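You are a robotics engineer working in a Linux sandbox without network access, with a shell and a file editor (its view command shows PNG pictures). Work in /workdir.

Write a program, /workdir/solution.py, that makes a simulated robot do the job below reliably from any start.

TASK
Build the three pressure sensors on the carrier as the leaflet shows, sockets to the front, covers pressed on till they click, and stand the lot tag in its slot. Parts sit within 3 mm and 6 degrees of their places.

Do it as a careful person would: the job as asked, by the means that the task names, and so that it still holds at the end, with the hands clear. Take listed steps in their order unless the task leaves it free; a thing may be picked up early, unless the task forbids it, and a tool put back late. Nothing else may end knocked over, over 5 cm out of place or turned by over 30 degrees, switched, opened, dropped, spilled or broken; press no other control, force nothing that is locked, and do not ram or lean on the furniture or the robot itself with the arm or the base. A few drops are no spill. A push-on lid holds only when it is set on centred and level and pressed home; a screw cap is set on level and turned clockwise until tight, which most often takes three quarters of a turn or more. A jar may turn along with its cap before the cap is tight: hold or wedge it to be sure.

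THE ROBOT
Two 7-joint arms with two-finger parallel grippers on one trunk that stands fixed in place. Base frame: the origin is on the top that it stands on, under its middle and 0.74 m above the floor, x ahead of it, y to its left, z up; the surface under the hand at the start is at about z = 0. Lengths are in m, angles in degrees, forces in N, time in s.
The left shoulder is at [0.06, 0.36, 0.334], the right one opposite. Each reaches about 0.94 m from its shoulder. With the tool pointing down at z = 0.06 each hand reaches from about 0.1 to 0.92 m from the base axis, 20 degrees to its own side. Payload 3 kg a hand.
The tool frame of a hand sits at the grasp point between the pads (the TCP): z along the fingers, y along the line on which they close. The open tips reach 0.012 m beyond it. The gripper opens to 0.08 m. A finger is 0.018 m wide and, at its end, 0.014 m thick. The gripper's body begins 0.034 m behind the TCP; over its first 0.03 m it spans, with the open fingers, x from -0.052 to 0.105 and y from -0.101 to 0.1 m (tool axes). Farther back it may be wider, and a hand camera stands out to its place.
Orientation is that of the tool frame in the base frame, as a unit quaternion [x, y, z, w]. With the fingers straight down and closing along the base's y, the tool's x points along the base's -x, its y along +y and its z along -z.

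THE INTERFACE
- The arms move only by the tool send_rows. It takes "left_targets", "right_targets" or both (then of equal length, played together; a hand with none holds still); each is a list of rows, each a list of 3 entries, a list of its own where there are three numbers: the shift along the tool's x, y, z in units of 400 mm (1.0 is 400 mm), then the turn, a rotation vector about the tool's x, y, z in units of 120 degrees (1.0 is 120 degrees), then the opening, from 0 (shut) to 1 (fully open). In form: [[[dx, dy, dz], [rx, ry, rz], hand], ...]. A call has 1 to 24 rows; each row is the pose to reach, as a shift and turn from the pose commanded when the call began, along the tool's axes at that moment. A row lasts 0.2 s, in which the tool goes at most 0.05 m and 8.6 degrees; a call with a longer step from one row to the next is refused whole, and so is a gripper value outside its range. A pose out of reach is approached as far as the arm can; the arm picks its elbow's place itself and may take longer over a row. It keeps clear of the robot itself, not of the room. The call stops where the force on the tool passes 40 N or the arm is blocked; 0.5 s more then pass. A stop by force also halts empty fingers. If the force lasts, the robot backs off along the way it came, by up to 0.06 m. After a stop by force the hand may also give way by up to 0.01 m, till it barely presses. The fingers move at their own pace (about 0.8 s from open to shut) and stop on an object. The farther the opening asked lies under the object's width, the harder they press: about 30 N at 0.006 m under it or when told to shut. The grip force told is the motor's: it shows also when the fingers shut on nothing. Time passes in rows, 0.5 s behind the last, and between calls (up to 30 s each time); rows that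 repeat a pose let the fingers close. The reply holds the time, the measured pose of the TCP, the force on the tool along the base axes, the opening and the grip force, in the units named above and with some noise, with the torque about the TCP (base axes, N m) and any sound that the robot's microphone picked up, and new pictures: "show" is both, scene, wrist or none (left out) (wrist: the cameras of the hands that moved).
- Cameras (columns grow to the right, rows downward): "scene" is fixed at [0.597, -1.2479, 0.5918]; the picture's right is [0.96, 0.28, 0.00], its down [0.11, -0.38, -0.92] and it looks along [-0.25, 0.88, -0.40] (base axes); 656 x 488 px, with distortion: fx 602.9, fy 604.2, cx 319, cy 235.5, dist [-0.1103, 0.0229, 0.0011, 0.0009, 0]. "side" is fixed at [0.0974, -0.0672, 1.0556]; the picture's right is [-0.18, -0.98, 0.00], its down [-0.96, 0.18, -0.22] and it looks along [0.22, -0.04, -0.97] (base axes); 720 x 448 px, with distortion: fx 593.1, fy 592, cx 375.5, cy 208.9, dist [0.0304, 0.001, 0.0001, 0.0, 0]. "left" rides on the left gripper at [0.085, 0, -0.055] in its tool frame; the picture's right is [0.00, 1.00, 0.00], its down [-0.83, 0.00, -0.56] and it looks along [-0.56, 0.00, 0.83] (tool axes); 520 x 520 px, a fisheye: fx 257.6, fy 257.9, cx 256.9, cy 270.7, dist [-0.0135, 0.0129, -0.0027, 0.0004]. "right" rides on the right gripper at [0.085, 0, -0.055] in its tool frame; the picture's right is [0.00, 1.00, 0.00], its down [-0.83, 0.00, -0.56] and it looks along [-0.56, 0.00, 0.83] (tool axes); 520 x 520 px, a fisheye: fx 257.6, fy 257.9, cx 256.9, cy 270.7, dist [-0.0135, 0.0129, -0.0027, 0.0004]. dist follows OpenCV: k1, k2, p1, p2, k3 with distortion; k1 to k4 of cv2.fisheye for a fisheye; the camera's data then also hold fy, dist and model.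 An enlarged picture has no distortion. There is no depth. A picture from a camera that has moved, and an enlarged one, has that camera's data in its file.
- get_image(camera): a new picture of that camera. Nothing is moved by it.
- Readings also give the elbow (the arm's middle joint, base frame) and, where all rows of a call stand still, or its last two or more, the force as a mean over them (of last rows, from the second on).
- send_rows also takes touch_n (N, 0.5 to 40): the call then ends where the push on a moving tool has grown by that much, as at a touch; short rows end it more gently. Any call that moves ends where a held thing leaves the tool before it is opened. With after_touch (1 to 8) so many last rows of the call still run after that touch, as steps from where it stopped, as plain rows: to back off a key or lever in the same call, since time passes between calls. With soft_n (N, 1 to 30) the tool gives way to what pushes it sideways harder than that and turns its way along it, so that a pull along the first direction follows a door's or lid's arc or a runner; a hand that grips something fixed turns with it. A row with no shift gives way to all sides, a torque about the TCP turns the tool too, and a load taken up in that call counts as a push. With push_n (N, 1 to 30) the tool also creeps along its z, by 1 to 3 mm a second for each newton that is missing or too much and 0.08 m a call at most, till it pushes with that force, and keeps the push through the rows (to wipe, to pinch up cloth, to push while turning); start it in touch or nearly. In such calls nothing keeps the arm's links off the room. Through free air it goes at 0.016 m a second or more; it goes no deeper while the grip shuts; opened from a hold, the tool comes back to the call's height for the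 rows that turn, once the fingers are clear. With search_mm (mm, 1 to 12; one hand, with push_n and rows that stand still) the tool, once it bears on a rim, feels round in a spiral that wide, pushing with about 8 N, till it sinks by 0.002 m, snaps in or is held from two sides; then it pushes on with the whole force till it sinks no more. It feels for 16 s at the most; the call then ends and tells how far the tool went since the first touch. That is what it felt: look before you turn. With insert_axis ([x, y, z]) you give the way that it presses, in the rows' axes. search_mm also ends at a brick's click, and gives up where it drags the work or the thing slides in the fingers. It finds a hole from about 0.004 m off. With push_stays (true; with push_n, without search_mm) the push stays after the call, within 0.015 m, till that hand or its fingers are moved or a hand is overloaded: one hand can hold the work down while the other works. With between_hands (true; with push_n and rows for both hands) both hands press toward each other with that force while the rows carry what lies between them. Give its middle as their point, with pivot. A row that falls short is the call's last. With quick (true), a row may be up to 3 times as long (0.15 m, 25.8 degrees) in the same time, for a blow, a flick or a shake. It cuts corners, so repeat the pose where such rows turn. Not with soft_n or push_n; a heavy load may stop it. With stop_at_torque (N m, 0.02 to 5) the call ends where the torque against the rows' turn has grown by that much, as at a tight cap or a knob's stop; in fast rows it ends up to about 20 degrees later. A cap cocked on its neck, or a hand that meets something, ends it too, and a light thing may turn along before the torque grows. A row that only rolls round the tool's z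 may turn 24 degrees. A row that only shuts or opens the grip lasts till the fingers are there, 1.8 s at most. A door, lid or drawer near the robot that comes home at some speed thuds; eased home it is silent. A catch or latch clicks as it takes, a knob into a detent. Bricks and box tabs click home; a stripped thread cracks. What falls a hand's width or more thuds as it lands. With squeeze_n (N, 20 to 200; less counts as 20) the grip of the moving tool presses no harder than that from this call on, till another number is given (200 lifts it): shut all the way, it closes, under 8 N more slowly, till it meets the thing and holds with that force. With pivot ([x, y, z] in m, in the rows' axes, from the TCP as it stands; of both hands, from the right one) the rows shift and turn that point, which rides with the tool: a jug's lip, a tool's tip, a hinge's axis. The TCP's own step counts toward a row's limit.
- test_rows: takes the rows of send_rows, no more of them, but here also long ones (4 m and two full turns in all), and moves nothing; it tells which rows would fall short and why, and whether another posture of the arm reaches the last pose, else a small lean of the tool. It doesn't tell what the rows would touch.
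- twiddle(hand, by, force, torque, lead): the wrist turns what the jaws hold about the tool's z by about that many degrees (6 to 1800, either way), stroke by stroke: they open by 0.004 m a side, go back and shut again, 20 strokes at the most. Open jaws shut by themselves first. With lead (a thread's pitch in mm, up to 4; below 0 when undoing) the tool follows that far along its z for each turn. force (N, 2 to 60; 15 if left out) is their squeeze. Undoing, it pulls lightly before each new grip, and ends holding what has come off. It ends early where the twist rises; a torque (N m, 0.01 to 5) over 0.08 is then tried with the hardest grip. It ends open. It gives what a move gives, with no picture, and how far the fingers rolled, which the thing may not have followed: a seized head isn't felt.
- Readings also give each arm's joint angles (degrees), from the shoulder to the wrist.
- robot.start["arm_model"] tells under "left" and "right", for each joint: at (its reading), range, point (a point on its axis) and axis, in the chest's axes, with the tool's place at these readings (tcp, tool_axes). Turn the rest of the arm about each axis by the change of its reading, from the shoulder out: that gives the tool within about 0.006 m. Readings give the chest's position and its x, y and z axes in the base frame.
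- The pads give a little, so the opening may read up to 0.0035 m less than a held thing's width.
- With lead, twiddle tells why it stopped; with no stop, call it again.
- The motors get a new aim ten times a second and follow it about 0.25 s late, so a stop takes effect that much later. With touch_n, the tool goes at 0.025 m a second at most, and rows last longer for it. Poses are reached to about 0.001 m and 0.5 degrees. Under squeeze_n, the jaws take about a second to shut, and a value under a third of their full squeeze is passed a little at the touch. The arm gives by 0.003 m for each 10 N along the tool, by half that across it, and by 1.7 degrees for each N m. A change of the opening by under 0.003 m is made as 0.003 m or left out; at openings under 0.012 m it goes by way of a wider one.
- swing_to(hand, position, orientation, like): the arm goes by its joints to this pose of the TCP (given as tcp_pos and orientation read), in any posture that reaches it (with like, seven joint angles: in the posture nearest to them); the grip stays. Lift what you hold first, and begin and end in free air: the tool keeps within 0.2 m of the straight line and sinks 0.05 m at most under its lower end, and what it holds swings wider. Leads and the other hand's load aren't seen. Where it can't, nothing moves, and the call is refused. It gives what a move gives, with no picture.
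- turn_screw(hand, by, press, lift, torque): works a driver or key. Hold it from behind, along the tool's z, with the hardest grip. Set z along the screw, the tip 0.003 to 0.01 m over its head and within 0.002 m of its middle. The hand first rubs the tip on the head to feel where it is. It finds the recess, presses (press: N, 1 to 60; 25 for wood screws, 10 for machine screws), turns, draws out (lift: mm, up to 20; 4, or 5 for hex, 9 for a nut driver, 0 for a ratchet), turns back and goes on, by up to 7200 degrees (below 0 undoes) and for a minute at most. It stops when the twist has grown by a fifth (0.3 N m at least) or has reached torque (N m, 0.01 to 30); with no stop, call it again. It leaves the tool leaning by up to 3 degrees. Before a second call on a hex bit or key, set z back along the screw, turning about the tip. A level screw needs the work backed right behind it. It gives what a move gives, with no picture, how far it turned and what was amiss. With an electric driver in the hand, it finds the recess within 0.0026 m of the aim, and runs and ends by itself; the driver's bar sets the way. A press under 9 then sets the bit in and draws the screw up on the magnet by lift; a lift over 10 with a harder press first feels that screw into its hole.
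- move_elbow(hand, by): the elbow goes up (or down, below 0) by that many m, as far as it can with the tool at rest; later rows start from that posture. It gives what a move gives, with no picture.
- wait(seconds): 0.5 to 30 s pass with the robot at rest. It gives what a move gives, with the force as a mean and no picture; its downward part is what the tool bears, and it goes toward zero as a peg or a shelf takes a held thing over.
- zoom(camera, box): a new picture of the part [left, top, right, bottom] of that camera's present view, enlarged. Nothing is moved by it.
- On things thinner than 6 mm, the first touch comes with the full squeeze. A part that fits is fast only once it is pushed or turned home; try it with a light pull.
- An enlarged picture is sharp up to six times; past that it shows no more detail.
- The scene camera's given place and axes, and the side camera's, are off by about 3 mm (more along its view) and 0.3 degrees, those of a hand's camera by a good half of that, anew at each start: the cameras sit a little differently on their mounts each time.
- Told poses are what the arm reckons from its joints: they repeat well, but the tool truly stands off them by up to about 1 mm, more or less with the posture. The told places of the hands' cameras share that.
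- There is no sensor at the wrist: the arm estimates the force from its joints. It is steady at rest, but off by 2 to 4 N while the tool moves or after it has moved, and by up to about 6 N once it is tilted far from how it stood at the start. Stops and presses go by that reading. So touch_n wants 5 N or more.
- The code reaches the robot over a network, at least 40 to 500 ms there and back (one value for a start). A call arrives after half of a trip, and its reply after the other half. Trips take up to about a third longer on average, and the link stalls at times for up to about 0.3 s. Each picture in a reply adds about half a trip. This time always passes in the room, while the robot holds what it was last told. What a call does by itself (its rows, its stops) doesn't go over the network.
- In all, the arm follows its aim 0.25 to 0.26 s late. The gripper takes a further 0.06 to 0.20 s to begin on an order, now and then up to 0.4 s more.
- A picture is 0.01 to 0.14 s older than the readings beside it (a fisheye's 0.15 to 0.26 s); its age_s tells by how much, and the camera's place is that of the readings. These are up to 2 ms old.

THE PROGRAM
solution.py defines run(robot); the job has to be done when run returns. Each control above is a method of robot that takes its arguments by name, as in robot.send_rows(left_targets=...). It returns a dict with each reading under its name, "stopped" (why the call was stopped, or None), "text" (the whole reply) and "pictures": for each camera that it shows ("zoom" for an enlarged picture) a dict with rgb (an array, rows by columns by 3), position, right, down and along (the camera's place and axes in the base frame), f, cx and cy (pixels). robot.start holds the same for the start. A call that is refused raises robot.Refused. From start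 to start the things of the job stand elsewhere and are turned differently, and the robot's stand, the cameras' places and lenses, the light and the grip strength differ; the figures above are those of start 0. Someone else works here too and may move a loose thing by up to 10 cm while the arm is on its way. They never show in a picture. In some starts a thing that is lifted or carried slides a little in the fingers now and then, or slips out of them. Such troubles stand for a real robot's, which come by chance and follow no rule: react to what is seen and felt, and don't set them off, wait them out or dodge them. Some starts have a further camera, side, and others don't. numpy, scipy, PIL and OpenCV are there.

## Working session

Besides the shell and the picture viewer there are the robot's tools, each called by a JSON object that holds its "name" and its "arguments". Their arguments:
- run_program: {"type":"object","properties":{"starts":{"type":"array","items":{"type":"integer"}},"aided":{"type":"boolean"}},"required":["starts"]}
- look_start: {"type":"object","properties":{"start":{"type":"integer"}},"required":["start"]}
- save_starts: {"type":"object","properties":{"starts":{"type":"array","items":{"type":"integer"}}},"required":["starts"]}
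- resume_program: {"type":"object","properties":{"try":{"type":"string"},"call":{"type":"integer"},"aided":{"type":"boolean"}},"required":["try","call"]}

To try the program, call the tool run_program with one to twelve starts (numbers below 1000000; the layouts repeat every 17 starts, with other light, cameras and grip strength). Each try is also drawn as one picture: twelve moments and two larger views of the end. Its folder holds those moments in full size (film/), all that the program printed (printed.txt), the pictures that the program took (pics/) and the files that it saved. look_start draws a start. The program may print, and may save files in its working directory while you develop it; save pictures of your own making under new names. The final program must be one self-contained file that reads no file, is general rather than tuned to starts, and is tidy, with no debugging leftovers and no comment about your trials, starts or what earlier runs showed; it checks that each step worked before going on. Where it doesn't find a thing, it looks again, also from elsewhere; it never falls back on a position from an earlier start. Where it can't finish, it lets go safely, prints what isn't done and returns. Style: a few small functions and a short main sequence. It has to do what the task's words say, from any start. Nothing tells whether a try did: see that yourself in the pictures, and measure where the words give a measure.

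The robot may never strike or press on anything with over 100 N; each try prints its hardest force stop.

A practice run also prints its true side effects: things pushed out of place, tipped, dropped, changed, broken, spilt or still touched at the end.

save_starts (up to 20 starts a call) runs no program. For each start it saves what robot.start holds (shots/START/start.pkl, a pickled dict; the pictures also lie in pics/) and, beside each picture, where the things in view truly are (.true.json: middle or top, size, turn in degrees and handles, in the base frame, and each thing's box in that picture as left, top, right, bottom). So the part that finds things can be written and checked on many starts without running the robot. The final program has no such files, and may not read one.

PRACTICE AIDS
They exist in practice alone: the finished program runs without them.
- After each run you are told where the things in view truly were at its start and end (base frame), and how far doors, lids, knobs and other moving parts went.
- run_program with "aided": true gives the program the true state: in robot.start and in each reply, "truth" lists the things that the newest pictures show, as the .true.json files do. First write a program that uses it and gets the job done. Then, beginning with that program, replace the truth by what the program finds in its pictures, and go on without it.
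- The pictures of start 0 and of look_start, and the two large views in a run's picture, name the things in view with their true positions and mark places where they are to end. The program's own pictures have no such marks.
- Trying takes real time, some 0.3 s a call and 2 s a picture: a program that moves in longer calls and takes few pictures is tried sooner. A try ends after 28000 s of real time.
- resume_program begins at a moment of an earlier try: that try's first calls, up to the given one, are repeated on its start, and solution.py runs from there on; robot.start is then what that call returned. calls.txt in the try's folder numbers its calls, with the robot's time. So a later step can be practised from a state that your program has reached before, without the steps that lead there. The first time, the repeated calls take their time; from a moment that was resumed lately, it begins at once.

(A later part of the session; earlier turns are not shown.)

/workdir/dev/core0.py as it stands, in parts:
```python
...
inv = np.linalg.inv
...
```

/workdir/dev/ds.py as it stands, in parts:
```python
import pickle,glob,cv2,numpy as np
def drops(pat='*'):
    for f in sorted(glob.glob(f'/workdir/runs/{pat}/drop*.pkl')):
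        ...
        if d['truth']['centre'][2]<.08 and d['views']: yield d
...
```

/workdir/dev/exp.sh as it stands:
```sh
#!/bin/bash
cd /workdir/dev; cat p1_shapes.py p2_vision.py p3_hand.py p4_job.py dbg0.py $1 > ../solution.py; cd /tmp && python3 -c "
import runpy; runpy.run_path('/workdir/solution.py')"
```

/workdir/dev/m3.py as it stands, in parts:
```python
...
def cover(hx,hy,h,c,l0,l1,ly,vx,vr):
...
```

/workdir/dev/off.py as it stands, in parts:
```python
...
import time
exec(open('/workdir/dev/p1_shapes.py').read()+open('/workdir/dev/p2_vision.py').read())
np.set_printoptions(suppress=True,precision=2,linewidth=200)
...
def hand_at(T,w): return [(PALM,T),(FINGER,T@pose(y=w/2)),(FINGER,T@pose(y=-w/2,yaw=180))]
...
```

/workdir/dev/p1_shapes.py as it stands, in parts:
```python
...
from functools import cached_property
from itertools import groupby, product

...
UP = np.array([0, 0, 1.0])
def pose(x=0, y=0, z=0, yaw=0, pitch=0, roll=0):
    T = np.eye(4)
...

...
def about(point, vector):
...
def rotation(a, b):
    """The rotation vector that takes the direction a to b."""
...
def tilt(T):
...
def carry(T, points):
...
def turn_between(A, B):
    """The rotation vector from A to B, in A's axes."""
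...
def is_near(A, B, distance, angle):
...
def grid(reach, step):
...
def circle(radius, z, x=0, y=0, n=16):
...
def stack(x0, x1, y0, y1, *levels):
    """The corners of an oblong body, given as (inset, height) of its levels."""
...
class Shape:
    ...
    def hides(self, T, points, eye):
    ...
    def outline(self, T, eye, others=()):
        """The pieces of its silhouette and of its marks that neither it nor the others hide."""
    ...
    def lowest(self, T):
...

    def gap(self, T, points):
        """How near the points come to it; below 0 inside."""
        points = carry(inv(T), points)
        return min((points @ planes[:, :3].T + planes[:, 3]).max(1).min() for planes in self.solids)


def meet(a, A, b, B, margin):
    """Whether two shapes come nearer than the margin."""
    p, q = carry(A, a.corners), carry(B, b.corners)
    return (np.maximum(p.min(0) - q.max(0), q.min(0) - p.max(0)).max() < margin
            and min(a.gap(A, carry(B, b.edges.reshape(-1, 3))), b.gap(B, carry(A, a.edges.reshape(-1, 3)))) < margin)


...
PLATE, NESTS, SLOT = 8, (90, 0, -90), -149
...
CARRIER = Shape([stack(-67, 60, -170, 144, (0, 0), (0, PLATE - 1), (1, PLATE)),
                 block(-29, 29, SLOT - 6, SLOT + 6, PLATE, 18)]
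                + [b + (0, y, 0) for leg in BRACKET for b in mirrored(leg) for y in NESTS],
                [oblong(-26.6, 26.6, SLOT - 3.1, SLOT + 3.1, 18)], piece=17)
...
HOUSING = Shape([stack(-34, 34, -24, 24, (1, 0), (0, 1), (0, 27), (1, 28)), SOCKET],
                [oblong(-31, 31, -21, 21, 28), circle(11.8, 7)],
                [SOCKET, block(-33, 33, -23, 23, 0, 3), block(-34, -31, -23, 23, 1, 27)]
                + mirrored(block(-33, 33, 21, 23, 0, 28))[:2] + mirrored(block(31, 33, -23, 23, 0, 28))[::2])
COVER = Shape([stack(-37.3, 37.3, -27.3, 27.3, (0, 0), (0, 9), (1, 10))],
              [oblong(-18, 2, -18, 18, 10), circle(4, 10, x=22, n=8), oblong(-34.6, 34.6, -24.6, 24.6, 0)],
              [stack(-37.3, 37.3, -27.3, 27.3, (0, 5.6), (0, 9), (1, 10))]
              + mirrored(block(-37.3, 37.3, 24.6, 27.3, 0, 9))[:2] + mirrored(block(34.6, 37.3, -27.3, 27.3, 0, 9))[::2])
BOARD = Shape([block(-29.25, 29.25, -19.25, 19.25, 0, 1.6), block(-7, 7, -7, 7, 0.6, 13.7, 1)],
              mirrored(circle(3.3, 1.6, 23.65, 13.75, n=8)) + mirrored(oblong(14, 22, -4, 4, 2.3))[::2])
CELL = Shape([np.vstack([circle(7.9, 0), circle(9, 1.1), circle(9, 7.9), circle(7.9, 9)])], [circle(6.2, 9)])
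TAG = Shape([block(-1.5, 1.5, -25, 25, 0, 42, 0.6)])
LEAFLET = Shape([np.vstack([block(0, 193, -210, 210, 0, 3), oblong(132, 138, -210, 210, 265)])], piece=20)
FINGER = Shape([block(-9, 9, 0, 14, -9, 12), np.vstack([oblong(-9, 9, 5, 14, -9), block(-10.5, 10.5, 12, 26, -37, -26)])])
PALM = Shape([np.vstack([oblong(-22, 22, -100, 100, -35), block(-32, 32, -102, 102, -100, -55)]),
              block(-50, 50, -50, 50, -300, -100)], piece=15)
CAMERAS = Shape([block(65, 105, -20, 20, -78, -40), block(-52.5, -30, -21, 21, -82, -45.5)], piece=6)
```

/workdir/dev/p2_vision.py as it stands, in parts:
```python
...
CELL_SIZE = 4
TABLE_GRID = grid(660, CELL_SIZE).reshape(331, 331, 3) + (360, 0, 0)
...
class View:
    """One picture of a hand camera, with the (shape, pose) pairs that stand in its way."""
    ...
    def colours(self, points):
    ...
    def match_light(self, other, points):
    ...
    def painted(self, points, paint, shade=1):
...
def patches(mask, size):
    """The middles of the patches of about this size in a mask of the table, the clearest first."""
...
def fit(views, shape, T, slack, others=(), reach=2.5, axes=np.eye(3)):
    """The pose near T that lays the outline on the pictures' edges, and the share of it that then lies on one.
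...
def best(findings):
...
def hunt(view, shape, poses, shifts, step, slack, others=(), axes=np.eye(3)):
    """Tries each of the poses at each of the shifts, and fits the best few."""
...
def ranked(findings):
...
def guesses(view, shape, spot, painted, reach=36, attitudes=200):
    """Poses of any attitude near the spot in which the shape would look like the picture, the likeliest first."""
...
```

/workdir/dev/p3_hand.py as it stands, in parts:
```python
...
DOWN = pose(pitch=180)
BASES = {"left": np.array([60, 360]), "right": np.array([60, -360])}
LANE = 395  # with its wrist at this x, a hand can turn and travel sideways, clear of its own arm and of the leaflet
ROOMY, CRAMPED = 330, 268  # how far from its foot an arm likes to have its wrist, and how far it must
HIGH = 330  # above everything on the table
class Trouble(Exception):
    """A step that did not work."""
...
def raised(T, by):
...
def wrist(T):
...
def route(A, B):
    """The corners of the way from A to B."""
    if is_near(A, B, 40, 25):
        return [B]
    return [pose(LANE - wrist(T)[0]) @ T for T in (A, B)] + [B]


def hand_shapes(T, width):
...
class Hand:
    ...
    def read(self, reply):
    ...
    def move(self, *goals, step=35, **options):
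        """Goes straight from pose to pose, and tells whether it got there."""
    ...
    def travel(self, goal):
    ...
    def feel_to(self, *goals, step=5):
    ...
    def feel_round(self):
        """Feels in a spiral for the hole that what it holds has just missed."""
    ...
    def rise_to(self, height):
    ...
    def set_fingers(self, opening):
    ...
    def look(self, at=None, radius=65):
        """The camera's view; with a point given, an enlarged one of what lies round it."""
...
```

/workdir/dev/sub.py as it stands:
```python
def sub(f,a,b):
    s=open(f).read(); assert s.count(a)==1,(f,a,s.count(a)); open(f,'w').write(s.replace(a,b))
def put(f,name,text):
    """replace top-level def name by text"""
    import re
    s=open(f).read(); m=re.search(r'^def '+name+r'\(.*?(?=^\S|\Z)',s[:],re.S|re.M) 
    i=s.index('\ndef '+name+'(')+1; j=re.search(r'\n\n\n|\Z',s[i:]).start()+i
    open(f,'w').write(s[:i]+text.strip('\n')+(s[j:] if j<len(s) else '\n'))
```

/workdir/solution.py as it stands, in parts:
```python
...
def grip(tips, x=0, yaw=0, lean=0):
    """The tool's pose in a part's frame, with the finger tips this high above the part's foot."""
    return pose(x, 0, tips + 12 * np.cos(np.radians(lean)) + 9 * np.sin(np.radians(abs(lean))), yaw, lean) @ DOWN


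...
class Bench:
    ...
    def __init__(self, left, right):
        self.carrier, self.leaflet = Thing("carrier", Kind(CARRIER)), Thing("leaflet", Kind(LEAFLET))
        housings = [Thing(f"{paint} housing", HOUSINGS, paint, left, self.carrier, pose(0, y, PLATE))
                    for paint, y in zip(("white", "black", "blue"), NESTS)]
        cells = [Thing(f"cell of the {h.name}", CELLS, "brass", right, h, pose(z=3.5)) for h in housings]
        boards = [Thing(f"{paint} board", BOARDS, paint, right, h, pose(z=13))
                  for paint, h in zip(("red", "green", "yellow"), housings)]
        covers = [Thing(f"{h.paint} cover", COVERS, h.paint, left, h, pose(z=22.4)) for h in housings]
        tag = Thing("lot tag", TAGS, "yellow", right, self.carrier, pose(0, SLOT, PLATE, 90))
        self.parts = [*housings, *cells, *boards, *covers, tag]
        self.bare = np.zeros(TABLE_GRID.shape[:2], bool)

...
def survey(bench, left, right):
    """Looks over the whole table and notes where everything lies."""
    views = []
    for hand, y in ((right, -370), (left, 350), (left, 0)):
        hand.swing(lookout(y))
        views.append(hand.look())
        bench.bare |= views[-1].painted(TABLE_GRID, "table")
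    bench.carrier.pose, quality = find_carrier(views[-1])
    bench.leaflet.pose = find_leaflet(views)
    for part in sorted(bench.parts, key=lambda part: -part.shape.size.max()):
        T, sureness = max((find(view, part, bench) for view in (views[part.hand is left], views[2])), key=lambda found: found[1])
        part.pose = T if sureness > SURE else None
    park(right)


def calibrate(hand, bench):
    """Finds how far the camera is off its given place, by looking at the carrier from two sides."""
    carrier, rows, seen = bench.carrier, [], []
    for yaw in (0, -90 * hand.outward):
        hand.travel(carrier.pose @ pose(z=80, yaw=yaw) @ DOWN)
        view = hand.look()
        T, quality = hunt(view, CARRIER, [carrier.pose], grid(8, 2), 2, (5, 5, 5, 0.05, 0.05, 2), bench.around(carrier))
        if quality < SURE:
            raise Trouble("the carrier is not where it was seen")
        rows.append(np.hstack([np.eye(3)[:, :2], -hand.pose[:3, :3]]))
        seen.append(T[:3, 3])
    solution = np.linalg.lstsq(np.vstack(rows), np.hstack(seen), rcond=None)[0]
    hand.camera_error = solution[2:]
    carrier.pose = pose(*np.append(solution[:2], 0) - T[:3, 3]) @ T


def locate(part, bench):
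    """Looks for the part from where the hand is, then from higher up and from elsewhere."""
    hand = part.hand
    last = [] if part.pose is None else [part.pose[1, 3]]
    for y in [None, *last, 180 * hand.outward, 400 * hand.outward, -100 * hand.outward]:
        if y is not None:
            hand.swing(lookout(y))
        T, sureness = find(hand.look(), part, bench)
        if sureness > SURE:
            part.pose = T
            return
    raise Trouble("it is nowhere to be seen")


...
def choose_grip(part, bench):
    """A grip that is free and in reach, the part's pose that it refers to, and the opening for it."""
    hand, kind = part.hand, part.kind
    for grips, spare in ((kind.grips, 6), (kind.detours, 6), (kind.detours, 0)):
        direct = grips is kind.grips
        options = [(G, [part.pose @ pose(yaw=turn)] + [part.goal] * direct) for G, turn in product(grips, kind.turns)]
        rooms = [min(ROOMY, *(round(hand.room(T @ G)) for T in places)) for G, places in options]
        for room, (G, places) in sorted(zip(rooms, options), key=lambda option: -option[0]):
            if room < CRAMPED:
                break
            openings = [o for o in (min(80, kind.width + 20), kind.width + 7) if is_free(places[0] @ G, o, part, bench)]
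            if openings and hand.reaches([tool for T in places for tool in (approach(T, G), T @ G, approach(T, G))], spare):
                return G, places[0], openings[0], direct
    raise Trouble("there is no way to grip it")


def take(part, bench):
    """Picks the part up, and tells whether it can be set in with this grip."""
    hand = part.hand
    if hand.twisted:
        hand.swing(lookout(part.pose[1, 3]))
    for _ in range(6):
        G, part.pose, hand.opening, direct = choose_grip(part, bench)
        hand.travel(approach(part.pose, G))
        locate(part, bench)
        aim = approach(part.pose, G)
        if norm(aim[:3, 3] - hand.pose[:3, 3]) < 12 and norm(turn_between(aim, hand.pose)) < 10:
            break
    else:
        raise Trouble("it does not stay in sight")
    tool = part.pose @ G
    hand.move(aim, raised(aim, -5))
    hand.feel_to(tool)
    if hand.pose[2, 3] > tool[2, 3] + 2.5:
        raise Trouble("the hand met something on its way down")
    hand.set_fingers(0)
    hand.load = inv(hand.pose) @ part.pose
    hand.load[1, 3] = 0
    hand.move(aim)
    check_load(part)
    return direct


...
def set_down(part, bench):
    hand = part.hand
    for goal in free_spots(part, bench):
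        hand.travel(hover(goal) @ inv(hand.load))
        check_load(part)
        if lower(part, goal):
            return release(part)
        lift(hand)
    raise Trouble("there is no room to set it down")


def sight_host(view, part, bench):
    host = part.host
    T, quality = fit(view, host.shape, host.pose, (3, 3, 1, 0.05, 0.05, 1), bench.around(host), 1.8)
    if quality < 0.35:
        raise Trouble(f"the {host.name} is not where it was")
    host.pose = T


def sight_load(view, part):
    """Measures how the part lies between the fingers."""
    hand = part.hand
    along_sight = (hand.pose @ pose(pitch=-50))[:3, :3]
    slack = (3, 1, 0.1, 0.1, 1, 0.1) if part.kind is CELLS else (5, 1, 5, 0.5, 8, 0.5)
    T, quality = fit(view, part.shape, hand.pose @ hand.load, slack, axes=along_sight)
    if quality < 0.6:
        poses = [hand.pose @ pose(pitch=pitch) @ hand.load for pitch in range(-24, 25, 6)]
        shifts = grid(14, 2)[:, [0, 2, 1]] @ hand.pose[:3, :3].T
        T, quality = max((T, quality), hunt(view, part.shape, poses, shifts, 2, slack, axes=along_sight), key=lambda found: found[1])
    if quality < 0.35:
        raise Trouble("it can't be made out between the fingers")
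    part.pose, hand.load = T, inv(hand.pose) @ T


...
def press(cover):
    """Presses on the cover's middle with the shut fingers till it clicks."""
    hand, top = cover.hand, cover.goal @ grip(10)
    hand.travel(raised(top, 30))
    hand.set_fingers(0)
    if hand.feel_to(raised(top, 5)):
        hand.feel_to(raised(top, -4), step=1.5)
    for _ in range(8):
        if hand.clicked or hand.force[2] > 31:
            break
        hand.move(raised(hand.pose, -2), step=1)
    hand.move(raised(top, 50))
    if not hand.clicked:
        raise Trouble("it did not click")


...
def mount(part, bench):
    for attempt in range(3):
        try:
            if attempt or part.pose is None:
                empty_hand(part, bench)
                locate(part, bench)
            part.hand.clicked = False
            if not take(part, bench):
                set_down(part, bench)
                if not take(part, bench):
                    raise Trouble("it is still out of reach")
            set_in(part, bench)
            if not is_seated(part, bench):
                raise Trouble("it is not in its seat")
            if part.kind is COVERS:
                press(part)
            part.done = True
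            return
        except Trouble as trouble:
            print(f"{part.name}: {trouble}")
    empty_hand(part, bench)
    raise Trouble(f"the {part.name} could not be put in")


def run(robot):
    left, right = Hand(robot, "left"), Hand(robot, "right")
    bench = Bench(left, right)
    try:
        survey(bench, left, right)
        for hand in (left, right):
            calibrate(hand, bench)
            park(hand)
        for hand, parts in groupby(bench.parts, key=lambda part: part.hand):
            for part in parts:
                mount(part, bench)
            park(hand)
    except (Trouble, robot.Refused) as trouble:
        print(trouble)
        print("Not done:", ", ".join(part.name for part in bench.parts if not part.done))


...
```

```bash
cd /workdir/dev; python3 - <<'E'
from sub import *
f='p3_hand.py'
sub(f,'''    return [pose(LANE - wrist(T)[0]) @ T for T in (A, B)] + [B]''','''    return [pose(LANE - max(wrist(T)[0], T[0, 3] - 45)) @ T for T in (A, B)] + [B]''')
f='p1_shapes.py'
sub(f,'''    def gap(self, T, points):
        """How near the points come to it; below 0 inside."""
        points = carry(inv(T), points)
        return min((points @ planes[:, :3].T + planes[:, 3]).max(1).min() for planes in self.solids)
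''','''    def gaps(self, points):
        """How near each point, given in its frame, comes to it; below 0 inside."""
        return np.min([(points @ planes[:, :3].T + planes[:, 3]).max(1) for planes in self.solids], 0)

    def pinches(self, turns):
        """Where it can be pinched: the middle, the axis, the width, and the points at which both sides are solid."""
        for (middle, size), axis, turn in product(self.boxes, np.eye(3), turns):
            ticks = [np.linspace(-s / 2, s / 2, 3 + int(s)) if s else [0] for s in size * (1 - axis)]
            points = carry(pose(*middle, turn), np.array(list(product(*ticks))))
            width, axis = size @ axis, carry(pose(yaw=turn), axis)
            points = points[np.maximum(*(self.gaps(points + side * width * axis) for side in (0.5, -0.5))) < 0.3]
            if len(points) and width < 76:
                yield middle, axis, width, points
''')
sub(f,'''            and min(a.gap(A, carry(B, b.edges.reshape(-1, 3))), b.gap(B, carry(A, a.edges.reshape(-1, 3)))) < margin)''',
'''            and (a.gaps(carry(inv(A) @ B, b.edges.reshape(-1, 3))).min() < margin
                 or b.gaps(carry(inv(B) @ A, a.edges.reshape(-1, 3))).min() < margin))''')
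E
cat > p4_job.py <<'E'


# ---------------------------------------------------------------- the things


def held(tips, x=0, yaw=0, lean=0):
    """The tool's pose in a part's frame, with the finger tips this high above the part's foot."""
    return pose(x, 0, tips + 12 * np.cos(np.radians(lean)) + 9 * np.sin(np.radians(abs(lean))), yaw, lean) @ DOWN


@dataclass(eq=False)
class Kind:
    shape: Shape
    painted: float = 1  # the least share of it that shows its paint
    width: float = 0  # between the fingers, as it is set in
    entry: float = 0  # how high above its seat it may first touch something
    grips: tuple = ()  # those with which it can be set in, the best first
    turns: tuple = (0,)  # those about z that leave it the same
    shade: float = 1  # how bright it looks, for its paint


@dataclass(eq=False)
class Thing:
    name: str
    kind: Kind
    paint: str = None
    hand: Hand = None
    host: "Thing" = None
    seat: np.ndarray = None  # in the host's frame
    pose: np.ndarray = None  # where it was last seen
    done: bool = False
    tried: tuple = ()  # the tool's poses at which it was gripped

    @property
    def shape(self):
        return self.kind.shape

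    @property
    def middle(self):
        return carry(self.pose, self.shape.middle)

    @property
    def goal(self):
        return self.host.pose @ self.seat


HOUSINGS = Kind(HOUSING, 0.65, 48, 7, [held(11), *(held(10, 21, lean=lean) for lean in (15, 25, 35, 45))], shade=0.55)
CELLS = Kind(CELL, 0.4, 18, 4, [held(4.2, yaw=90)], sorted(range(-180, 180, 5), key=abs))
BOARDS = Kind(BOARD, 0.45, 14, 15, [held(4.5, yaw=90), held(4.5, yaw=-90)])
COVERS = Kind(COVER, 0.85, 54.6, 7, [held(2), held(2, -12), held(2, -24), held(2, -24, lean=-10),
                                     *(held(1.5, 15, lean=lean) for lean in (20, 35))])
TAGS = Kind(TAG, 0.4, 50, 10, [held(26, lean=lean) for lean in (0, 15, 25)], (0, 180))


class Bench:
    """What is known of the table. The parts are listed in the order of the leaflet's steps."""

    def __init__(self, left, right):
        self.hands = left, right
        self.carrier = Thing("carrier", Kind(CARRIER), pose=pose(), done=True)
        self.leaflet = Thing("leaflet", Kind(LEAFLET))
        housings = [Thing(f"{paint} housing", HOUSINGS, paint, left, self.carrier, pose(0, y, PLATE))
                    for paint, y in zip(("white", "black", "blue"), NESTS)]
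        cells = [Thing(f"cell of the {h.name}", CELLS, "brass", right, h, pose(z=3.5)) for h in housings]
        boards = [Thing(f"{paint} board", BOARDS, paint, right, h, pose(z=13))
                  for paint, h in zip(("red", "green", "yellow"), housings)]
        covers = [Thing(f"{h.paint} cover", COVERS, h.paint, left, h, pose(z=22.4)) for h in housings]
        tag = Thing("lot tag", TAGS, "yellow", right, self.carrier, pose(0, SLOT, PLATE, 90))
        self.parts = [*housings[::-1], *cells, *boards, *covers, tag]
        self.bare = np.zeros(TABLE_GRID.shape[:2], bool)

    def around(self, thing):
        return [(t.shape, t.pose) for t in (self.carrier, self.leaflet, *self.parts) if t.pose is not None and t is not thing]

    def off_middle(self, points):
        """How far to the side of the table's middle the points lie. The carrier stands in that middle."""
        return abs(points[..., 1] - self.carrier.pose[1, 3])

    @property
    def workspace(self):
        off_feet = norm(abs(TABLE_GRID[..., :2]) - BASES["left"], axis=2) > 100
        return off_feet & (abs(TABLE_GRID[..., 0] - 360) < 320) & (self.off_middle(TABLE_GRID) < 590)

    def lookout(self, y, height=250):
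        middle = self.carrier.pose[1, 3]
        return pose(370, np.clip(y, middle - 440, middle + 440), height, pitch=10) @ DOWN

    def park(self, hand):
        if not hand.parked:
            hand.swing(self.lookout(480 * hand.outward, HIGH))
            hand.parked = True

    def other(self, hand):
        return self.hands[hand is self.hands[0]]


# ---------------------------------------------------------------- finding

SURE = 0.42  # an outline that fits better than this is taken for the thing


def find_carrier(view, bench):
    spots = patches(view.painted(TABLE_GRID + 12 * UP, "orange") & bench.workspace, 250)
    poses = [pose(*spot, yaw) @ pose(y=45) for spot in spots[:1] for yaw in range(-20, 21, 2)]
    return hunt(view, CARRIER, poses, grid(42, 3), 3, (10, 10, 1, 0.1, 0.1, 5))


def find_leaflet(views):
    trials = [hunt(view, LEAFLET, [pose(x, y, 0, yaw) for x in (470, 545) for yaw in range(-12, 13, 3)],
                   grid(40, 5), 5, (20, 20, 1, 0.1, 0.1, 5))[0] for view in views for y in range(-300, 301, 75)]
    return max(trials, key=lambda T: sum(len(view.outline(LEAFLET, T)[0]) * fit([view], LEAFLET, T, [1] * 6)[1] for view in views))


def tinted(view, part, bench, points):
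    """Which of the points show the part's paint, other than on a thing that is known."""
    mask = view.painted(points, part.paint, part.kind.shade)
    for thing in bench.parts:
        if thing is not part and thing.pose is not None and thing.paint == part.paint:
            mask[mask] = ~thing.shape.hides(thing.pose, 2 * points[mask] - view.eye, view.eye)
    return mask


def spots_like(view, part, bench):
    lift = (5 + part.shape.middle[2]) * UP
    return patches(tinted(view, part, bench, TABLE_GRID + lift) & bench.workspace, np.median(part.shape.size)) + lift


def paint_share(view, part, T):
    return min(1, view.painted(carry(T, part.shape.skin), part.paint, part.kind.shade).mean() / part.kind.painted)


def likeness(view, part, T, quality, bench):
    loose = [(t.shape, t.pose) for t in bench.parts if t.pose is not None and t is not part and not t.done]
    in_sight = len(view.outline(part.shape, T, loose)[0]) / len(part.shape.outline(T, view.eye))
    return quality * paint_share(view, part, T) * min(1, in_sight / 0.7)


def level_under(view, part, T):
    """The height of what the part stands on: the table, the holder or the holder's rails."""
    if view.painted(circle(part.shape.size.max() / 2 + 8, 0, *T[:2, 3]), "table").mean() > 0.3:
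        return 0
    return 13 if part.kind is BOARDS else 6


def find_upright(view, part, bench):
    """The best place for the upright part in a wide view, and how like the part that looks."""
    shape, findings = part.shape, []
    spin, yaws, count = (0.01, [0], 24) if part.kind is CELLS else (8, range(-88, 89, 8), 6)
    taken = [t for t in bench.parts if t.pose is not None]
    spots = [spot for spot in spots_like(view, part, bench) if all(norm(spot - t.middle) > 20 for t in taken)]
    for spot in spots[:count]:
        T, _ = hunt(view, shape, [pose(*spot[:2], 5, yaw) for yaw in yaws], grid(12, 2), 2, (10, 10, 8, 0.1, 0.1, spin))
        sight, sink = T[:3, 3] - view.eye, T[2, 3] - level_under(view, part, T)
        T, quality = fit([view], shape, pose(*-sight * sink / sight[2]) @ T, (3, 3, 0.1, 0.1, 0.1, spin / 2))
        if all(norm(T[:2, 3] - t.pose[:2, 3]) > 17 for t in taken):
            findings.append((T, likeness(view, part, T, quality, bench)))
    return best(findings)


def survey(bench):
    """Looks over the whole table and notes where everything lies."""
    left, right = bench.hands
    views = []
    for hand, y in ((right, -370), (left, 350), (left, 0)):
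        hand.swing(bench.lookout(y))
        views.append(hand.look())
        bench.bare |= views[-1].painted(TABLE_GRID, "table")
    T, quality = find_carrier(views[-1], bench)
    if quality < SURE:
        raise Trouble("the carrier is nowhere to be seen")
    bench.carrier.pose, bench.leaflet.pose = T, find_leaflet(views)
    for part in sorted(bench.parts, key=lambda part: -part.shape.size.max()):
        T, sureness = best(find_upright(view, part, bench) for view in (views[part.hand is left], views[2]))
        part.pose = T if sureness > SURE else None


def calibrate(hand, bench):
    """Finds how far the camera is off its given place, by looking at the carrier from two sides."""
    carrier, rows, seen = bench.carrier, [], []
    bench.park(bench.other(hand))
    for yaw in (0, -90 * hand.outward):
        hand.travel(carrier.pose @ pose(z=80, yaw=yaw) @ DOWN)
        T, quality = hunt(hand.look(), CARRIER, [carrier.pose], grid(8, 2), 2, (5, 5, 5, 0.05, 0.05, 2), bench.around(carrier))
        if quality < SURE:
            raise Trouble("the carrier is not where it was seen")
        rows.append(np.hstack([np.eye(3)[:, :2], -hand.pose[:3, :3]]))
        seen.append(T[:3, 3])
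    solution = np.linalg.lstsq(np.vstack(rows), np.hstack(seen), rcond=None)[0]
    hand.camera_error = hand.camera_error + solution[2:]
    carrier.pose = pose(*np.append(solution[:2], 0) - T[:3, 3]) @ T


def face_up(T):
    axis = abs(T[2, :3]).argmax()
    return axis, np.sign(T[2, axis])


def laid_flat(shape, T):
    axis, sign = face_up(T)
    up = UP - T[2, 2] * T[:3, 2] if shape is CELL and axis < 2 else sign * T[:3, axis]
    return about(carry(T, shape.middle), rotation(up, UP)) @ T


def print_up(views, T):
    """The tag's outline is the same either way up; its print lies in its upper half."""
    flipped, word = T @ about(TAG.middle, (180, 0, 0)), grid(3.5, 0.5)[:, [2, 0, 1]] * (1, 3, 1) + (0, 0, 31.5)
    if tilt(T) < 35 or tilt(T) > 145:
        return min(T, flipped, key=tilt)
    return max(T, flipped, key=lambda U: sum(view.colours(carry(U, word))[:, 0].std() for view in views))


def merit(views, part, T, quality, bench):
    """How much of the pictures a pose explains."""
    shape, others = part.shape, bench.around(part)
    rays = np.vstack([view.outline(shape, T, others)[0] - view.eye for view in views])
    length = (norm(np.cross(rays[:, 0], rays[:, 1]), axis=1) / norm(rays[:, 0], axis=1)).sum()
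    possible = 0.3 if any(meet(shape, T, *other, -2.5) for other in others) else 1
    return length / (4 * np.sort(shape.size)[1:].sum()) * (quality - 0.3) * paint_share(views[0], part, T) * possible


def recognise(views, part, spot, bench):
    """The part's pose near the spot, however it lies, from two enlarged views."""
    shape, findings = part.shape, []
    poses = guesses(views[0], shape, spot, lambda points: tinted(views[0], part, bench, points))
    poses = [T for k, T in enumerate(poses) if k < 10 or sum(face_up(U) == face_up(T) for U in poses[:k]) < 3]
    poses += [T @ about(shape.middle, 180 * UP) for T in poses[:3]]
    for T, tipping, odds in [(T, 15, 1) for T in poses] + [(laid_flat(shape, T), 0.01, 1.2) for T in poses]:
        T, _ = fit(views[:1], shape, T, (10, 10, 10, tipping, tipping, 15), reach=4)
        T, quality = fit(views, shape, T, (10, 10, 10, tipping, tipping, 15), bench.around(part), 5)
        if shape.lowest(T) < 2.5:
            slack = (3, 3, 0.01, tipping / 5, tipping / 5, 3)
            T, quality = fit(views, shape, raised(T, -shape.lowest(T)), slack, bench.around(part))
        findings.append((T, odds * merit(views, part, T, quality, bench)))
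    T, worth = best(findings)
    return print_up(views, T) if shape is TAG else T, worth


def examine(part, spot, bench):
    """Looks at the spot from two sides."""
    hand, views = part.hand, []
    middle = bench.carrier.pose[1, 3]
    for side in (-90, 90):
        hand.travel(bench.lookout(np.clip(spot[1], middle - 350, middle + 350) + side * hand.outward))
        views.append(hand.look(spot, 90))
    views[1].match_light(hand.look(), spot + grid(30, 3))
    return recognise(views[::-1], part, spot, bench)


def search(part, bench):
    """Looks for the part where it was last seen, then all over the table."""
    hand, seen = part.hand, []
    last = [] if part.pose is None else [np.append(part.middle[:2], 8 + part.shape.middle[2])]
    for y in [spot[1] for spot in last] + [y * hand.outward for y in (150, 450, -150, -400)]:
        hand.swing(bench.lookout(y))
        spots, findings = list(spots_like(hand.look(), part, bench)), []
        near = [spot for spot in spots[:12] if last and norm(spot - last[0]) < 70]
        for spot in near[:2] + last + spots[:6]:
            if all(norm(spot - other) > 22 for other in seen) and best(findings)[1] < 0.35:
                seen.append(spot)
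                findings.append(examine(part, spot, bench))
        if best(findings)[1] > 0.17:
            part.pose = best(findings)[0]
            return
    raise Trouble("it is nowhere to be seen")


def sight(part, bench, sure):
    """Measures the part anew from close by."""
    view, upright = part.hand.look(), abs(part.pose[2, 2])
    spin = 0.01 if part.kind is CELLS and upright > 0.7 else 8
    tipping = 0.01 if is_near(part.pose, laid_flat(part.shape, part.pose), 9, 1) else 2
    poses = [about(part.middle, yaw * UP) @ part.pose for yaw in (-spin, 0, spin)]
    T, quality = hunt(view, part.shape, poses, grid(12, 2), 2, (10, 10, 0.2, tipping, tipping, spin), bench.around(part))
    if likeness(view, part, T, quality, bench) < sure:
        raise Trouble("it is not where it was seen")
    part.pose = T


def sight_host(view, part, bench):
    host = part.host
    T, quality = fit([view], host.shape, host.pose, (3, 3, 1, 0.05, 0.05, 1), bench.around(host), 1.8)
    if quality < 0.35:
        host.done = host is bench.carrier
        raise Trouble(f"the {host.name} is not where it was")
    host.pose = T


def sight_load(view, part):
    """Measures how the part lies between the fingers."""
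    hand = part.hand
    along_sight = (hand.pose @ pose(pitch=-50))[:3, :3]
    slack = (3, 1, 0.1, 0.1, 1, 0.1) if part.kind is CELLS else (5, 1, 5, 0.5, 8, 0.5)
    T, quality = fit([view], part.shape, hand.pose @ hand.load, slack, axes=along_sight)
    if quality < 0.6:
        poses = [hand.pose @ pose(pitch=pitch) @ hand.load for pitch in range(-24, 25, 6)]
        shifts = grid(14, 2)[:, [0, 2, 1]] @ hand.pose[:3, :3].T
        T, quality = best([(T, quality), hunt(view, part.shape, poses, shifts, 2, slack, axes=along_sight)])
    if quality < 0.35:
        raise Trouble("it can't be made out between the fingers")
    part.pose, hand.load = T, inv(hand.pose) @ T


def is_seated(part, bench):
    view = part.hand.look(carry(part.goal, part.shape.middle))
    sight_host(view, part, bench)
    slack = (2, 2, 0.1, 2, 2, 0.1) if part.kind is CELLS else (2, 2, 2, 2, 2, 2)
    poses = [pose(*shift) @ part.goal for shift in grid(1.2, 1.2)]
    part.pose, quality = hunt(view, part.shape, poses, np.zeros((1, 3)), 1.2, slack, bench.around(part))
    return quality > SURE and is_near(part.pose, part.goal, 2.2, 4)
E
cat > p5_plan.py <<'E'


# ---------------------------------------------------------------- planning

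CARRY_HEIGHT = 56
LEANS = np.arange(-50, 81.0)


@dataclass
class Grip:
    tool: np.ndarray  # in the part's frame, as the part lies
    load: np.ndarray  # the part in the tool's frame, once the fingers have shut
    width: float
    direct: bool  # whether the part can be set in with it


def hover(shape, T):
    return raised(T, CARRY_HEIGHT - shape.lowest(T))


def way_in(shape, T, tool):
    """The poses by which the hand comes to a part at T: from above, and at last along its fingers."""
    near, heights = tool @ pose(z=-18), carry(T, shape.corners)[:, 2]
    height = max(tool[2, 3] + CARRY_HEIGHT - heights.min(), heights.max() + 25, near[2, 3])
    return raised(near, height - near[2, 3]), near, tool


def is_free(tool, opening, things, bench):
    for shape, T in hand_shapes(tool, opening) + [(CAMERAS, tool)]:
        if (shape.lowest(T) < (0.3 if shape is FINGER else 2) or bench.off_middle(carry(T, shape.corners)).max() > 645
                or any(meet(shape, T, other, place, 8 if other is LEAFLET else 0.5) for other, place in things)):
            return False
    return tool[0, 2] < 0.45


def landings(shape, load):
    """For each lean of the hand: how far from upright, and how roughly, the part would come to rest."""
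    ups = np.stack([np.sin(np.radians(LEANS)), 0 * LEANS, -np.cos(np.radians(LEANS))], 1)
    foot, tips, palm = ((ups @ corners.T).min(1) for corners in
                        (carry(load, shape.corners), FINGER.corners, np.vstack([PALM.corners, CAMERAS.corners])))
    drop, ups = np.maximum(0, foot - np.minimum(tips - 0.4, palm - 2.5)), ups @ load[:3, :3]
    axis = abs(ups / shape.size).argmax(1)
    share = ups[np.arange(len(ups)), axis]
    rest = np.where(axis < 2, 90, np.where(share > 0, 0, 180))
    rough = 0.5 * np.degrees(np.arccos(np.minimum(1, abs(share)))) + 0.1 * abs(LEANS) + 3 * drop
    return np.where(drop < 4, rest + rough, 999), drop


def direct_grips(part):
    hand, kind = part.hand, part.kind
    grips = [Grip(pose(yaw=turn) @ G, inv(G), kind.width, True) for G, turn in product(kind.grips, kind.turns)]
    rooms = [min(ROOMY, round(hand.room(part.pose @ g.tool)), round(hand.room(part.goal @ inv(g.load)))) for g in grips]
    return [grip for grip, room in ranked(zip(grips, rooms)) if room >= CRAMPED]


def pad_places(points, slope, floor):
    """Places for the pads on a face, whose points are given in the tool's axes, and how long a hold each gives."""
    for x in np.linspace(points[:, 0].min(), points[:, 0].max(), 7):
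        under = points[abs(points[:, 0] - x) < 8.5]
        if len(under):
            deepest = min(under[:, 2].min() + 17, (floor - slope[0] * x + 9 * abs(slope[0])) / slope[2])
            for tips in deepest - np.array([0, 1.5, 4, 8]):
                touched = under[under[:, 2] < tips - 0.3]
                if len(touched) and norm(np.ptp(touched, axis=0)) > 3:
                    yield np.array([x, 0, tips - 12]), touched.mean(0), norm(np.ptp(touched, axis=0))


def other_grips(part):
    """All the grips with which the part might be moved to a better place or set upright, the handiest first."""
    shape, hand, grips = part.shape, part.hand, []
    floor = max(0, shape.lowest(part.pose)) + (0.5 if shape is TAG else 1.2)
    for (middle, axis, width, points), sign in product(shape.pinches(range(0, 90, 15) if shape is CELL else [0]), (1, -1)):
        middle, axis = carry(part.pose, middle), sign * part.pose[:3, :3] @ axis
        yaw, slant = np.degrees([np.arctan2(-axis[0], axis[1]), np.arcsin(axis[2].clip(-1, 1))])
        for roll in np.linspace(slant, 0, 1 + round(abs(slant) / 10)):
            level = pose(*middle, yaw, 0, roll)
            T = about(middle, rotation(axis, level[:3, 1])) @ part.pose
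            for lean in range(-50, 81, 5 if shape in (CELL, TAG) else 10) if abs(roll) < 45 and abs(slant - roll) < 35 else ():
                frame = level @ pose(pitch=lean) @ DOWN
                sink = abs(frame[2, 1]) * (width / 2 + 18)
                for place, touch, hold in pad_places(carry(inv(frame) @ T, points), frame[2, :3], floor + sink - middle[2]):
                    tool = frame @ pose(*place)
                    if hand.room(tool) >= CRAMPED:
                        lever = norm(carry(frame, touch) - part.middle)
                        cost = (landings(shape, inv(tool) @ T)[0].min() + 60 / min(hold, 15) + 0.3 * lever + 0.15 * abs(lean)
                                + 0.2 * abs(roll) + 0.6 * abs(slant - roll) + 0.05 * abs(yaw) + 0.4 * max(0, ROOMY - hand.room(tool)))
                        grips.append((Grip(inv(part.pose) @ tool, inv(tool) @ T, width, False), -cost))
    return [grip for grip, _ in ranked(grips)]


def first_in_reach(hand, options, spare):
    """The first of the (choice, way) pairs whose way the hand can go."""
    failed = []
    for choice, way in options:
        if not any(len(way) == len(other) and all(is_near(A, B, 50, 12) for A, B in zip(way, other)) for other in failed):
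            if hand.reaches(way, spare):
                return choice
            failed.append(way)
            if len(failed) > 25:
                break


def free_grips(part, grips, bench):
    hand, shape, things = part.hand, part.shape, bench.around(part) + [(part.shape, part.pose)]
    for grip in grips:
        above, near, tool = way_in(shape, part.pose, part.pose @ grip.tool)
        if sum(is_near(tool, tried, 8, 15) for tried in part.tried) > 1 or not is_free(tool, grip.width + 3, [(shape, tool @ grip.load)], bench):
            continue
        openings = (min(80, grip.width + extra) for extra in (20, 12, 7))
        opening = next((o for o in openings if all(is_free(T, o, things, bench) for T in (tool, near, above))), None)
        if opening:
            way = [*route(hand.pose, above), tool, above]
            if grip.direct:
                way += [*route(above, hover(shape, part.goal) @ inv(grip.load)), part.goal @ inv(grip.load)]
            yield (grip, opening), way


def choose_grip(part, bench):
    """A grip that is free and in reach, and the opening for it."""
    for grips, spare in ((direct_grips, 6), (other_grips, 3)):
        choice = first_in_reach(part.hand, free_grips(part, grips(part), bench), spare)
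        if choice:
            return choice
    part.hand = bench.other(part.hand)
    raise Trouble("there is no way to grip it")


def free_places(part, bench):
    """Poses on the bare table in which the part could be left, upright if possible and easy to grip again."""
    hand, shape, things = part.hand, part.shape, bench.around(part)
    room = int((shape.size.max() + 50) / CELL_SIZE)
    bare = (cv2.blur(np.float32(bench.bare), (room, room)) > 0.97) & bench.workspace & (bench.off_middle(TABLE_GRID) < 500)
    spots = TABLE_GRID[::5, ::5][(bare & (TABLE_GRID[..., 0] < 500))[::5, ::5]]
    spots = spots[norm(spots[:, :2] - BASES[hand.side], axis=1) > ROOMY]
    costs, drops = landings(shape, hand.load)
    places = []
    for k, yaw in product({costs.argmin(), *costs[::10].argsort()[:4] * 10}, range(-150, 151, 15)):
        T = pose(yaw=yaw, pitch=LEANS[k]) @ DOWN @ hand.load
        T = pose(*-carry(T, shape.middle)[:2], drops[k] - shape.lowest(T)) @ T
        heading = min(norm(turn_between(T @ pose(yaw=turn), pose())) for turn in part.kind.turns[::6] or [0])
        awkward = 0.3 * heading if costs[k] < 90 else 20 * abs(T[1, 2]) + 8 * T[0, 2]
        wrists = spots[:, :2] + wrist(T @ inv(hand.load))
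        cost = costs[k] + awkward + 0.1 * abs(yaw) + 0.1 * norm(spots - hand.pose[:3, 3], axis=1)
        roomy = norm(wrists - BASES[hand.side], axis=1) > ROOMY
        places += [((spot, T), -c) for spot, c in zip(spots[roomy], cost[roomy])]
    for (spot, T), _ in ranked(places):
        T = pose(*spot) @ T
        tool, above = T @ inv(hand.load), hover(shape, T) @ inv(hand.load)
        if (not any(meet(shape, T, *thing, 25) for thing in things) and is_free(tool, hand.span + 7, things, bench)
                and is_free(pose(*spot, 0) @ held(2), 80, things, bench)):
            yield T, [*route(hand.pose, above), tool, tool @ pose(z=-18)]


# ---------------------------------------------------------------- handling


def take(part, bench, sure):
    """Picks the part up, and tells whether it can be set in with this grip."""
    hand = part.hand
    if hand.twisted:
        hand.swing(bench.lookout(part.pose[1, 3]))
    for _ in range(4):
        grip, hand.opening = choose_grip(part, bench)
        hand.travel(way_in(part.shape, part.pose, part.pose @ grip.tool)[0])
        sight(part, bench, sure)
        above, near, tool = way_in(part.shape, part.pose, part.pose @ grip.tool)
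        if is_near(above, hand.pose, 12, 10) and is_free(tool, hand.opening, bench.around(part), bench):
            break
    part.tried += (tool,)
    hand.move(above, raised(above, -5))
    hand.feel_to(near, tool)
    if not is_near(hand.pose, tool, 2.7, 3):
        raise Trouble("the hand met something on its way down")
    hand.set_fingers(0)
    hand.part, hand.span, hand.load = part, grip.width, inv(hand.pose) @ tool @ grip.load
    hand.load[1, 3] = grip.load[1, 3]
    lift(hand)
    return grip.direct


def lift(hand):
    shape, T = hand.part.shape, hand.pose @ hand.load
    hand.rise_to(hand.pose[2, 3] + max(10, CARRY_HEIGHT - shape.lowest(T)))


def lower(part, goal, entry, feel_round=False):
    """Lowers the part by touch, and tells how far above the goal it stopped."""
    hand = part.hand
    tool = goal @ inv(hand.load)
    hand.move(hover(part.shape, goal) @ inv(hand.load))
    if hand.feel_to(raised(tool, entry + 4)):
        hand.feel_to(raised(tool, -4), step=1.5)
    if feel_round and hand.pose[2, 3] > tool[2, 3] + 2.5:
        hand.feel_round()
    return hand.pose[2, 3] - tool[2, 3]


def release(hand):
    part, hand.part = hand.part, None
    hand.set_fingers(hand.span + 7)
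    hand.move(*way_in(part.shape, part.pose, hand.pose)[1::-1])


def set_down(part, bench):
    """Leaves the part on the bare table."""
    hand = part.hand
    for _ in range(3):
        goal = first_in_reach(hand, free_places(part, bench), 6)
        if goal is None:
            break
        above = hover(part.shape, goal) @ inv(hand.load)
        swing = min(1, abs(hand.pose[2, 2] - above[2, 2]) + norm(hand.pose[2, :2] - above[2, :2])) * part.shape.size.max() / 2
        hand.rise_to(hand.pose[2, 3] + swing)
        hand.travel(raised(above, swing))
        if lower(part, goal, 4) < 9:
            return release(hand)
        bench.bare &= norm(TABLE_GRID - goal[:3, 3], axis=2) > 40
        lift(hand)
    raise Trouble("there is no room to set it down")


def set_in(part, bench):
    hand = part.hand
    for attempt in range(3):
        if attempt:
            lift(hand)
        hand.travel(hover(part.shape, part.goal) @ inv(hand.load))
        view = hand.look(raised(part.goal, 20)[:3, 3])
        sight_load(view, part)
        sight_host(view, part, bench)
        if lower(part, part.goal, part.kind.entry, feel_round=attempt > 0) < 2.5:
            break
    release(hand)


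def press(cover):
    """Presses on the cover's middle with the shut fingers till it clicks."""
    hand, top = cover.hand, cover.goal @ held(10)
    hand.travel(raised(top, 30))
    hand.set_fingers(0)
    if hand.feel_to(raised(top, 5)):
        hand.feel_to(raised(top, -4), step=1.5)
    for _ in range(8):
        if hand.clicked or hand.force[2] > 31:
            break
        hand.move(raised(hand.pose, -2), step=1)
    hand.move(raised(top, 50))
    if not hand.clicked:
        raise Trouble("it did not click")


def clear(hand, bench):
    """Empties the hand and raises it off the things."""
    if hand.part:
        lift(hand)
        set_down(hand.part, bench)
    hand.rise_to(100)
    hand.set_fingers(80)


def fell_home(part, bench):
    """Whether a part that was found near its seat lies in it."""
    found = part.pose
    if any(is_near(found @ pose(yaw=turn), part.goal, 5, 10) for turn in part.kind.turns):
        part.hand.travel(hover(part.shape, part.goal) @ part.kind.grips[0])
        if is_seated(part, bench):
            return True
    part.pose = found
    return False


def put_in(part, bench, lost):
    """One go at getting the part into its seat."""
    part.hand.clicked = False
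    for _ in range(4):
        if lost:
            search(part, bench)
            if fell_home(part, bench):
                break
        if take(part, bench, 0.33 if lost else 0.55):
            set_in(part, bench)
            if not is_seated(part, bench):
                raise Trouble("it is not in its seat")
            break
        set_down(part, bench)
        lost = tilt(part.pose) > 8
    else:
        raise Trouble("it still can't be gripped for setting in")
    if part.kind is COVERS:
        press(part)


def mount(part, bench, lost=False):
    for attempt in range(10):
        try:
            if attempt:
                for hand in bench.hands:
                    if not hand.parked:
                        clear(hand, bench)
            if not part.host.done:
                mount(part.host, bench, lost=True)
            bench.park(bench.other(part.hand))
            put_in(part, bench, lost or attempt > 0 or part.pose is None)
            part.done = True
            return
        except Trouble as trouble:
            print(f"{part.name}: {trouble}")
    raise Trouble(f"the {part.name} could not be put in")


def run(robot):
    bench = Bench(Hand(robot, "left"), Hand(robot, "right"))
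    try:
        survey(bench)
        for hand in bench.hands[::-1]:
            calibrate(hand, bench)
        for part in bench.parts:
            mount(part, bench)
        for hand in bench.hands:
            bench.park(hand)
    except (Trouble, robot.Refused) as trouble:
        print(trouble)
        print("Not done:", ", ".join(part.name for part in bench.parts if not part.done))
E
sed -i 's/p4_job.py/p4_job.py p5_plan.py/g' build.sh exp.sh; sed -i 's/from itertools import groupby, product/from itertools import product/' p1_shapes.py
cat > lib.py <<'E'
exec(open('/workdir/dev/off.py').read()+''.join(open(f'/workdir/dev/{f}.py').read() for f in('p3_hand','p4_job','p5_plan')))
from ds import *
STALE=('025_14_0280','025_14_0559','025_14_0842','025_14_0700')
class FakeHand(Hand):
    def __init__(s,side): s.side=side; s.outward=np.sign(BASES[side][1]); s.pose=pose(370,300*s.outward,250)@DOWN; s.part=None
    def reaches(s,way,spare): return True
def setup(d):
    b=Bench(FakeHand('left'),FakeHand('right')); all_={t.name:t for t in (b.carrier,b.leaflet,*b.parts)}
    for n,(T,done) in d['bench'].items(): all_[n].pose,all_[n].done=T,done
    V=[{k:View(r[k],r['tool'][:3,:3]@r['err'],hand_at(r['tool'],r['width'])) for k in('wide','zoom') if k in r} for r in d['views']]
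    return b,all_[d['name']],V
def centre(sh,T): return carry(T,(sh.corners.min(0)+sh.corners.max(0))/2)
def good(d,p,T,a=8,l=5): return abs(tilt(T)-d['truth']['tilt'])<a and norm(centre(p.shape,T)-np.array(d['truth']['centre'])*1000)<l
def pmap(f,L):
    from multiprocessing import Pool; cv2.setNumThreads(1)
    with Pool(2) as P: return P.map(f,L,1)
E
cat > t15.py <<'E'
exec(open('/workdir/dev/lib.py').read())
def case(d):
    b,p,V=setup(d); t0=time.time(); rng=np.random.default_rng(int(d['id'][-4:])); c=np.array(d['truth']['centre'])*1000
    v=V[-1]; spot=c+np.r_[rng.uniform(-15,15,2),0]; s=spot-v['zoom'].eye; spot=spot+s*(8+p.shape.middle[2]-spot[2])/s[2]
    v['zoom'].match_light(v['wide'],spot+grid(30,3))
    T,m=recognise([v['zoom'] for v in V[::-1]],p,spot,b); t1=time.time(); p.pose=T
    s=f"{d['id'][4:]} {p.name[:10]} {d['truth']['tilt']}: {'' if good(d,p,T) else 'BAD '}{m:.2f} t{tilt(T):.0f} {(centre(p.shape,T)-c).round()} "
    try:
        g,o=choose_grip(p,b); tool=T@g.tool; e=Rotation.from_matrix((tool@DOWN)[:3,:3]).as_euler('ZXY',degrees=True).round()
        L=landings(p.shape,g.load)[0]
        s+='direct' if g.direct else f"w{g.width:.0f}/{o:.0f} yaw,roll,lean {e} land {L.min():.0f}@{LEANS[L.argmin()]:.0f}"
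    except Trouble: s+='NO GRIP'
    return s+f" {t1-t0:.0f}s {time.time()-t1:.0f}s",d['id'],T
R=pmap(case,sorted([d for d in drops() if d['id'] not in STALE],key=lambda d:-d['truth']['tilt']))
for s,*_ in R:
    if not('direct' in s and ' t0 ' in s and 'BAD' not in s and float(s.split(': ')[1].split()[0])>.45): print(s)
pickle.dump(R,open('/tmp/R2.pkl','wb'))
E
time OMP_NUM_THREADS=1 python3 t15.py
```

```text
14_0185 cell of th 180: 0.38 t180 [0. 1. 0.] w18/38 yaw,roll,lean [35. -0. 40.] land 106@-29 6s 1s
1_0451 black cove 140: 0.30 t141 [-1. -1.  0.] w75/80 yaw,roll,lean [ 79.   4. -40.] land 24@66 7s 5s
11_0144 blue housi 90: 0.59 t90 [-2.  0.  0.] w66/80 yaw,roll,lean [-71.   0.  -0.] land 21@61 8s 2s
13_0242 cell of th 90: 0.36 t90 [-1. -0. -3.] w18/38 yaw,roll,lean [23.  3. 40.] land 14@-28 4s 1s
15_0287 blue housi 90: 0.41 t90 [-0. -1.  0.] w66/80 yaw,roll,lean [77.  0. 80.] land 1@-10 8s 1s
16_0450 lot tag 90: 0.28 t90 [-1.  0.  1.] w50/70 yaw,roll,lean [ 16.  -0. -15.] land 9@72 4s 0s
9_0762 lot tag 88: 0.67 t90 [0. 1. 0.] w50/70 yaw,roll,lean [172.   0. -20.] land 8@67 4s 0s
9_0160 blue housi 57: 1.04 t56 [ 1. -0.  0.] w66/80 yaw,roll,lean [89.  0. -0.] land 6@56 6s 8s
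12_0614 blue cover 44: 0.61 t43 [ 1. -0.  0.] w75/80 yaw,roll,lean [-81.   0.  20.] land 2@-23 5s 4s
14_0259 red board 39: 0.54 t40 [-0.  1. -0.] w14/34 yaw,roll,lean [-0.  0. 20.] land 2@-20 8s 2s
1_0243 blue housi 34: 1.28 t34 [-1. -1.  0.] direct 10s 0s
0_0375 red board 26: 0.66 t25 [ 2. -1.  0.] w14/34 yaw,roll,lean [-4.  0. 10.] land 4@35 8s 2s
1_0323 green boar 16: 0.56 t16 [ 1. -1. -0.] direct 9s 0s
15_0146 black hous 16: 1.20 t16 [-0. -0. -0.] direct 9s 0s
13_0059 white hous 15: 1.39 t15 [-1. -1. -0.] w2/22 yaw,roll,lean [-76.   0.  30.] land 5@45 9s 3s
0_0110 black hous 13: 1.42 t13 [ 0. -1.  0.] direct 7s 0s
11_0312 lot tag 13: 0.27 t13 [ 1. -2. -0.] direct 4s 0s
1_0059 white hous 12: 0.96 t12 [-1. -1.  0.] direct 8s 0s
9_0059 white hous 10: 1.30 t10 [ 1.  0. -0.] direct 10s 0s
15_0067 white hous 9: 0.69 t9 [-1. -0.  1.] direct 8s 0s
9_0618 black cove 9: 0.72 t9 [1. 0. 1.] w55/75 yaw,roll,lean [34. -9. -0.] land 0@0 8s 2s
0_0499 lot tag 0: 0.28 t3 [ 1. -0.  2.] direct 3s 0s
1_0275 cell of th 0: 0.44 t0 [ 0. -1.  1.] direct 7s 0s
1_0476 lot tag 0: 0.29 t2 [ 1. -1.  0.] direct 3s 0s
11_0257 black cove 0: 0.51 t2 [-2. -0.  1.] direct 8s 0s
12_0177 cell of th 0: 0.88 t0 [ 1.  0. -1.] w18/38 yaw,roll,lean [ 9.  0. 30.] land 3@30 6s 0s
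12_0306 cell of th 0: 0.86 t0 [ 0. -0. -0.] w18/38 yaw,roll,lean [29.  0. 30.] land 3@30 5s 0s
12_0640 lot tag 0: 0.28 t0 [ 1.  0. -0.] direct 5s 0s
13_0264 green boar 0: 1.30 t0 [-1. -1.  0.] w14/34 yaw,roll,lean [26. -0. 20.] land 2@20 8s 0s
13_0469 lot tag 0: 0.42 t0 [ 1. -1. -1.] direct 4s 0s
14_0101 black hous 0: 1.55 t0 [ 1.  2. -0.] w2/22 yaw,roll,lean [ 1. -0. 40.] land 4@40 9s 1s
15_0318 lot tag 0: 0.35 t2 [1. 0. 1.] direct 4s 0s
9_0189 cell of th 0: 0.83 t0 [-0.  1. -1.] w18/38 yaw,roll,lean [14.  0. 35.] land 4@35 5s 0s
9_0332 red board 0: 1.07 t0 [0. 1. 0.] w14/34 yaw,roll,lean [-23.  -0.  30.] land 3@30 7s 0s
9_0552 white cove 0: 0.49 t1 [ 2. -0.  1.] direct 8s 0s
real	3m59.857s
user	7m45.455s
sys	0m0.887s
```

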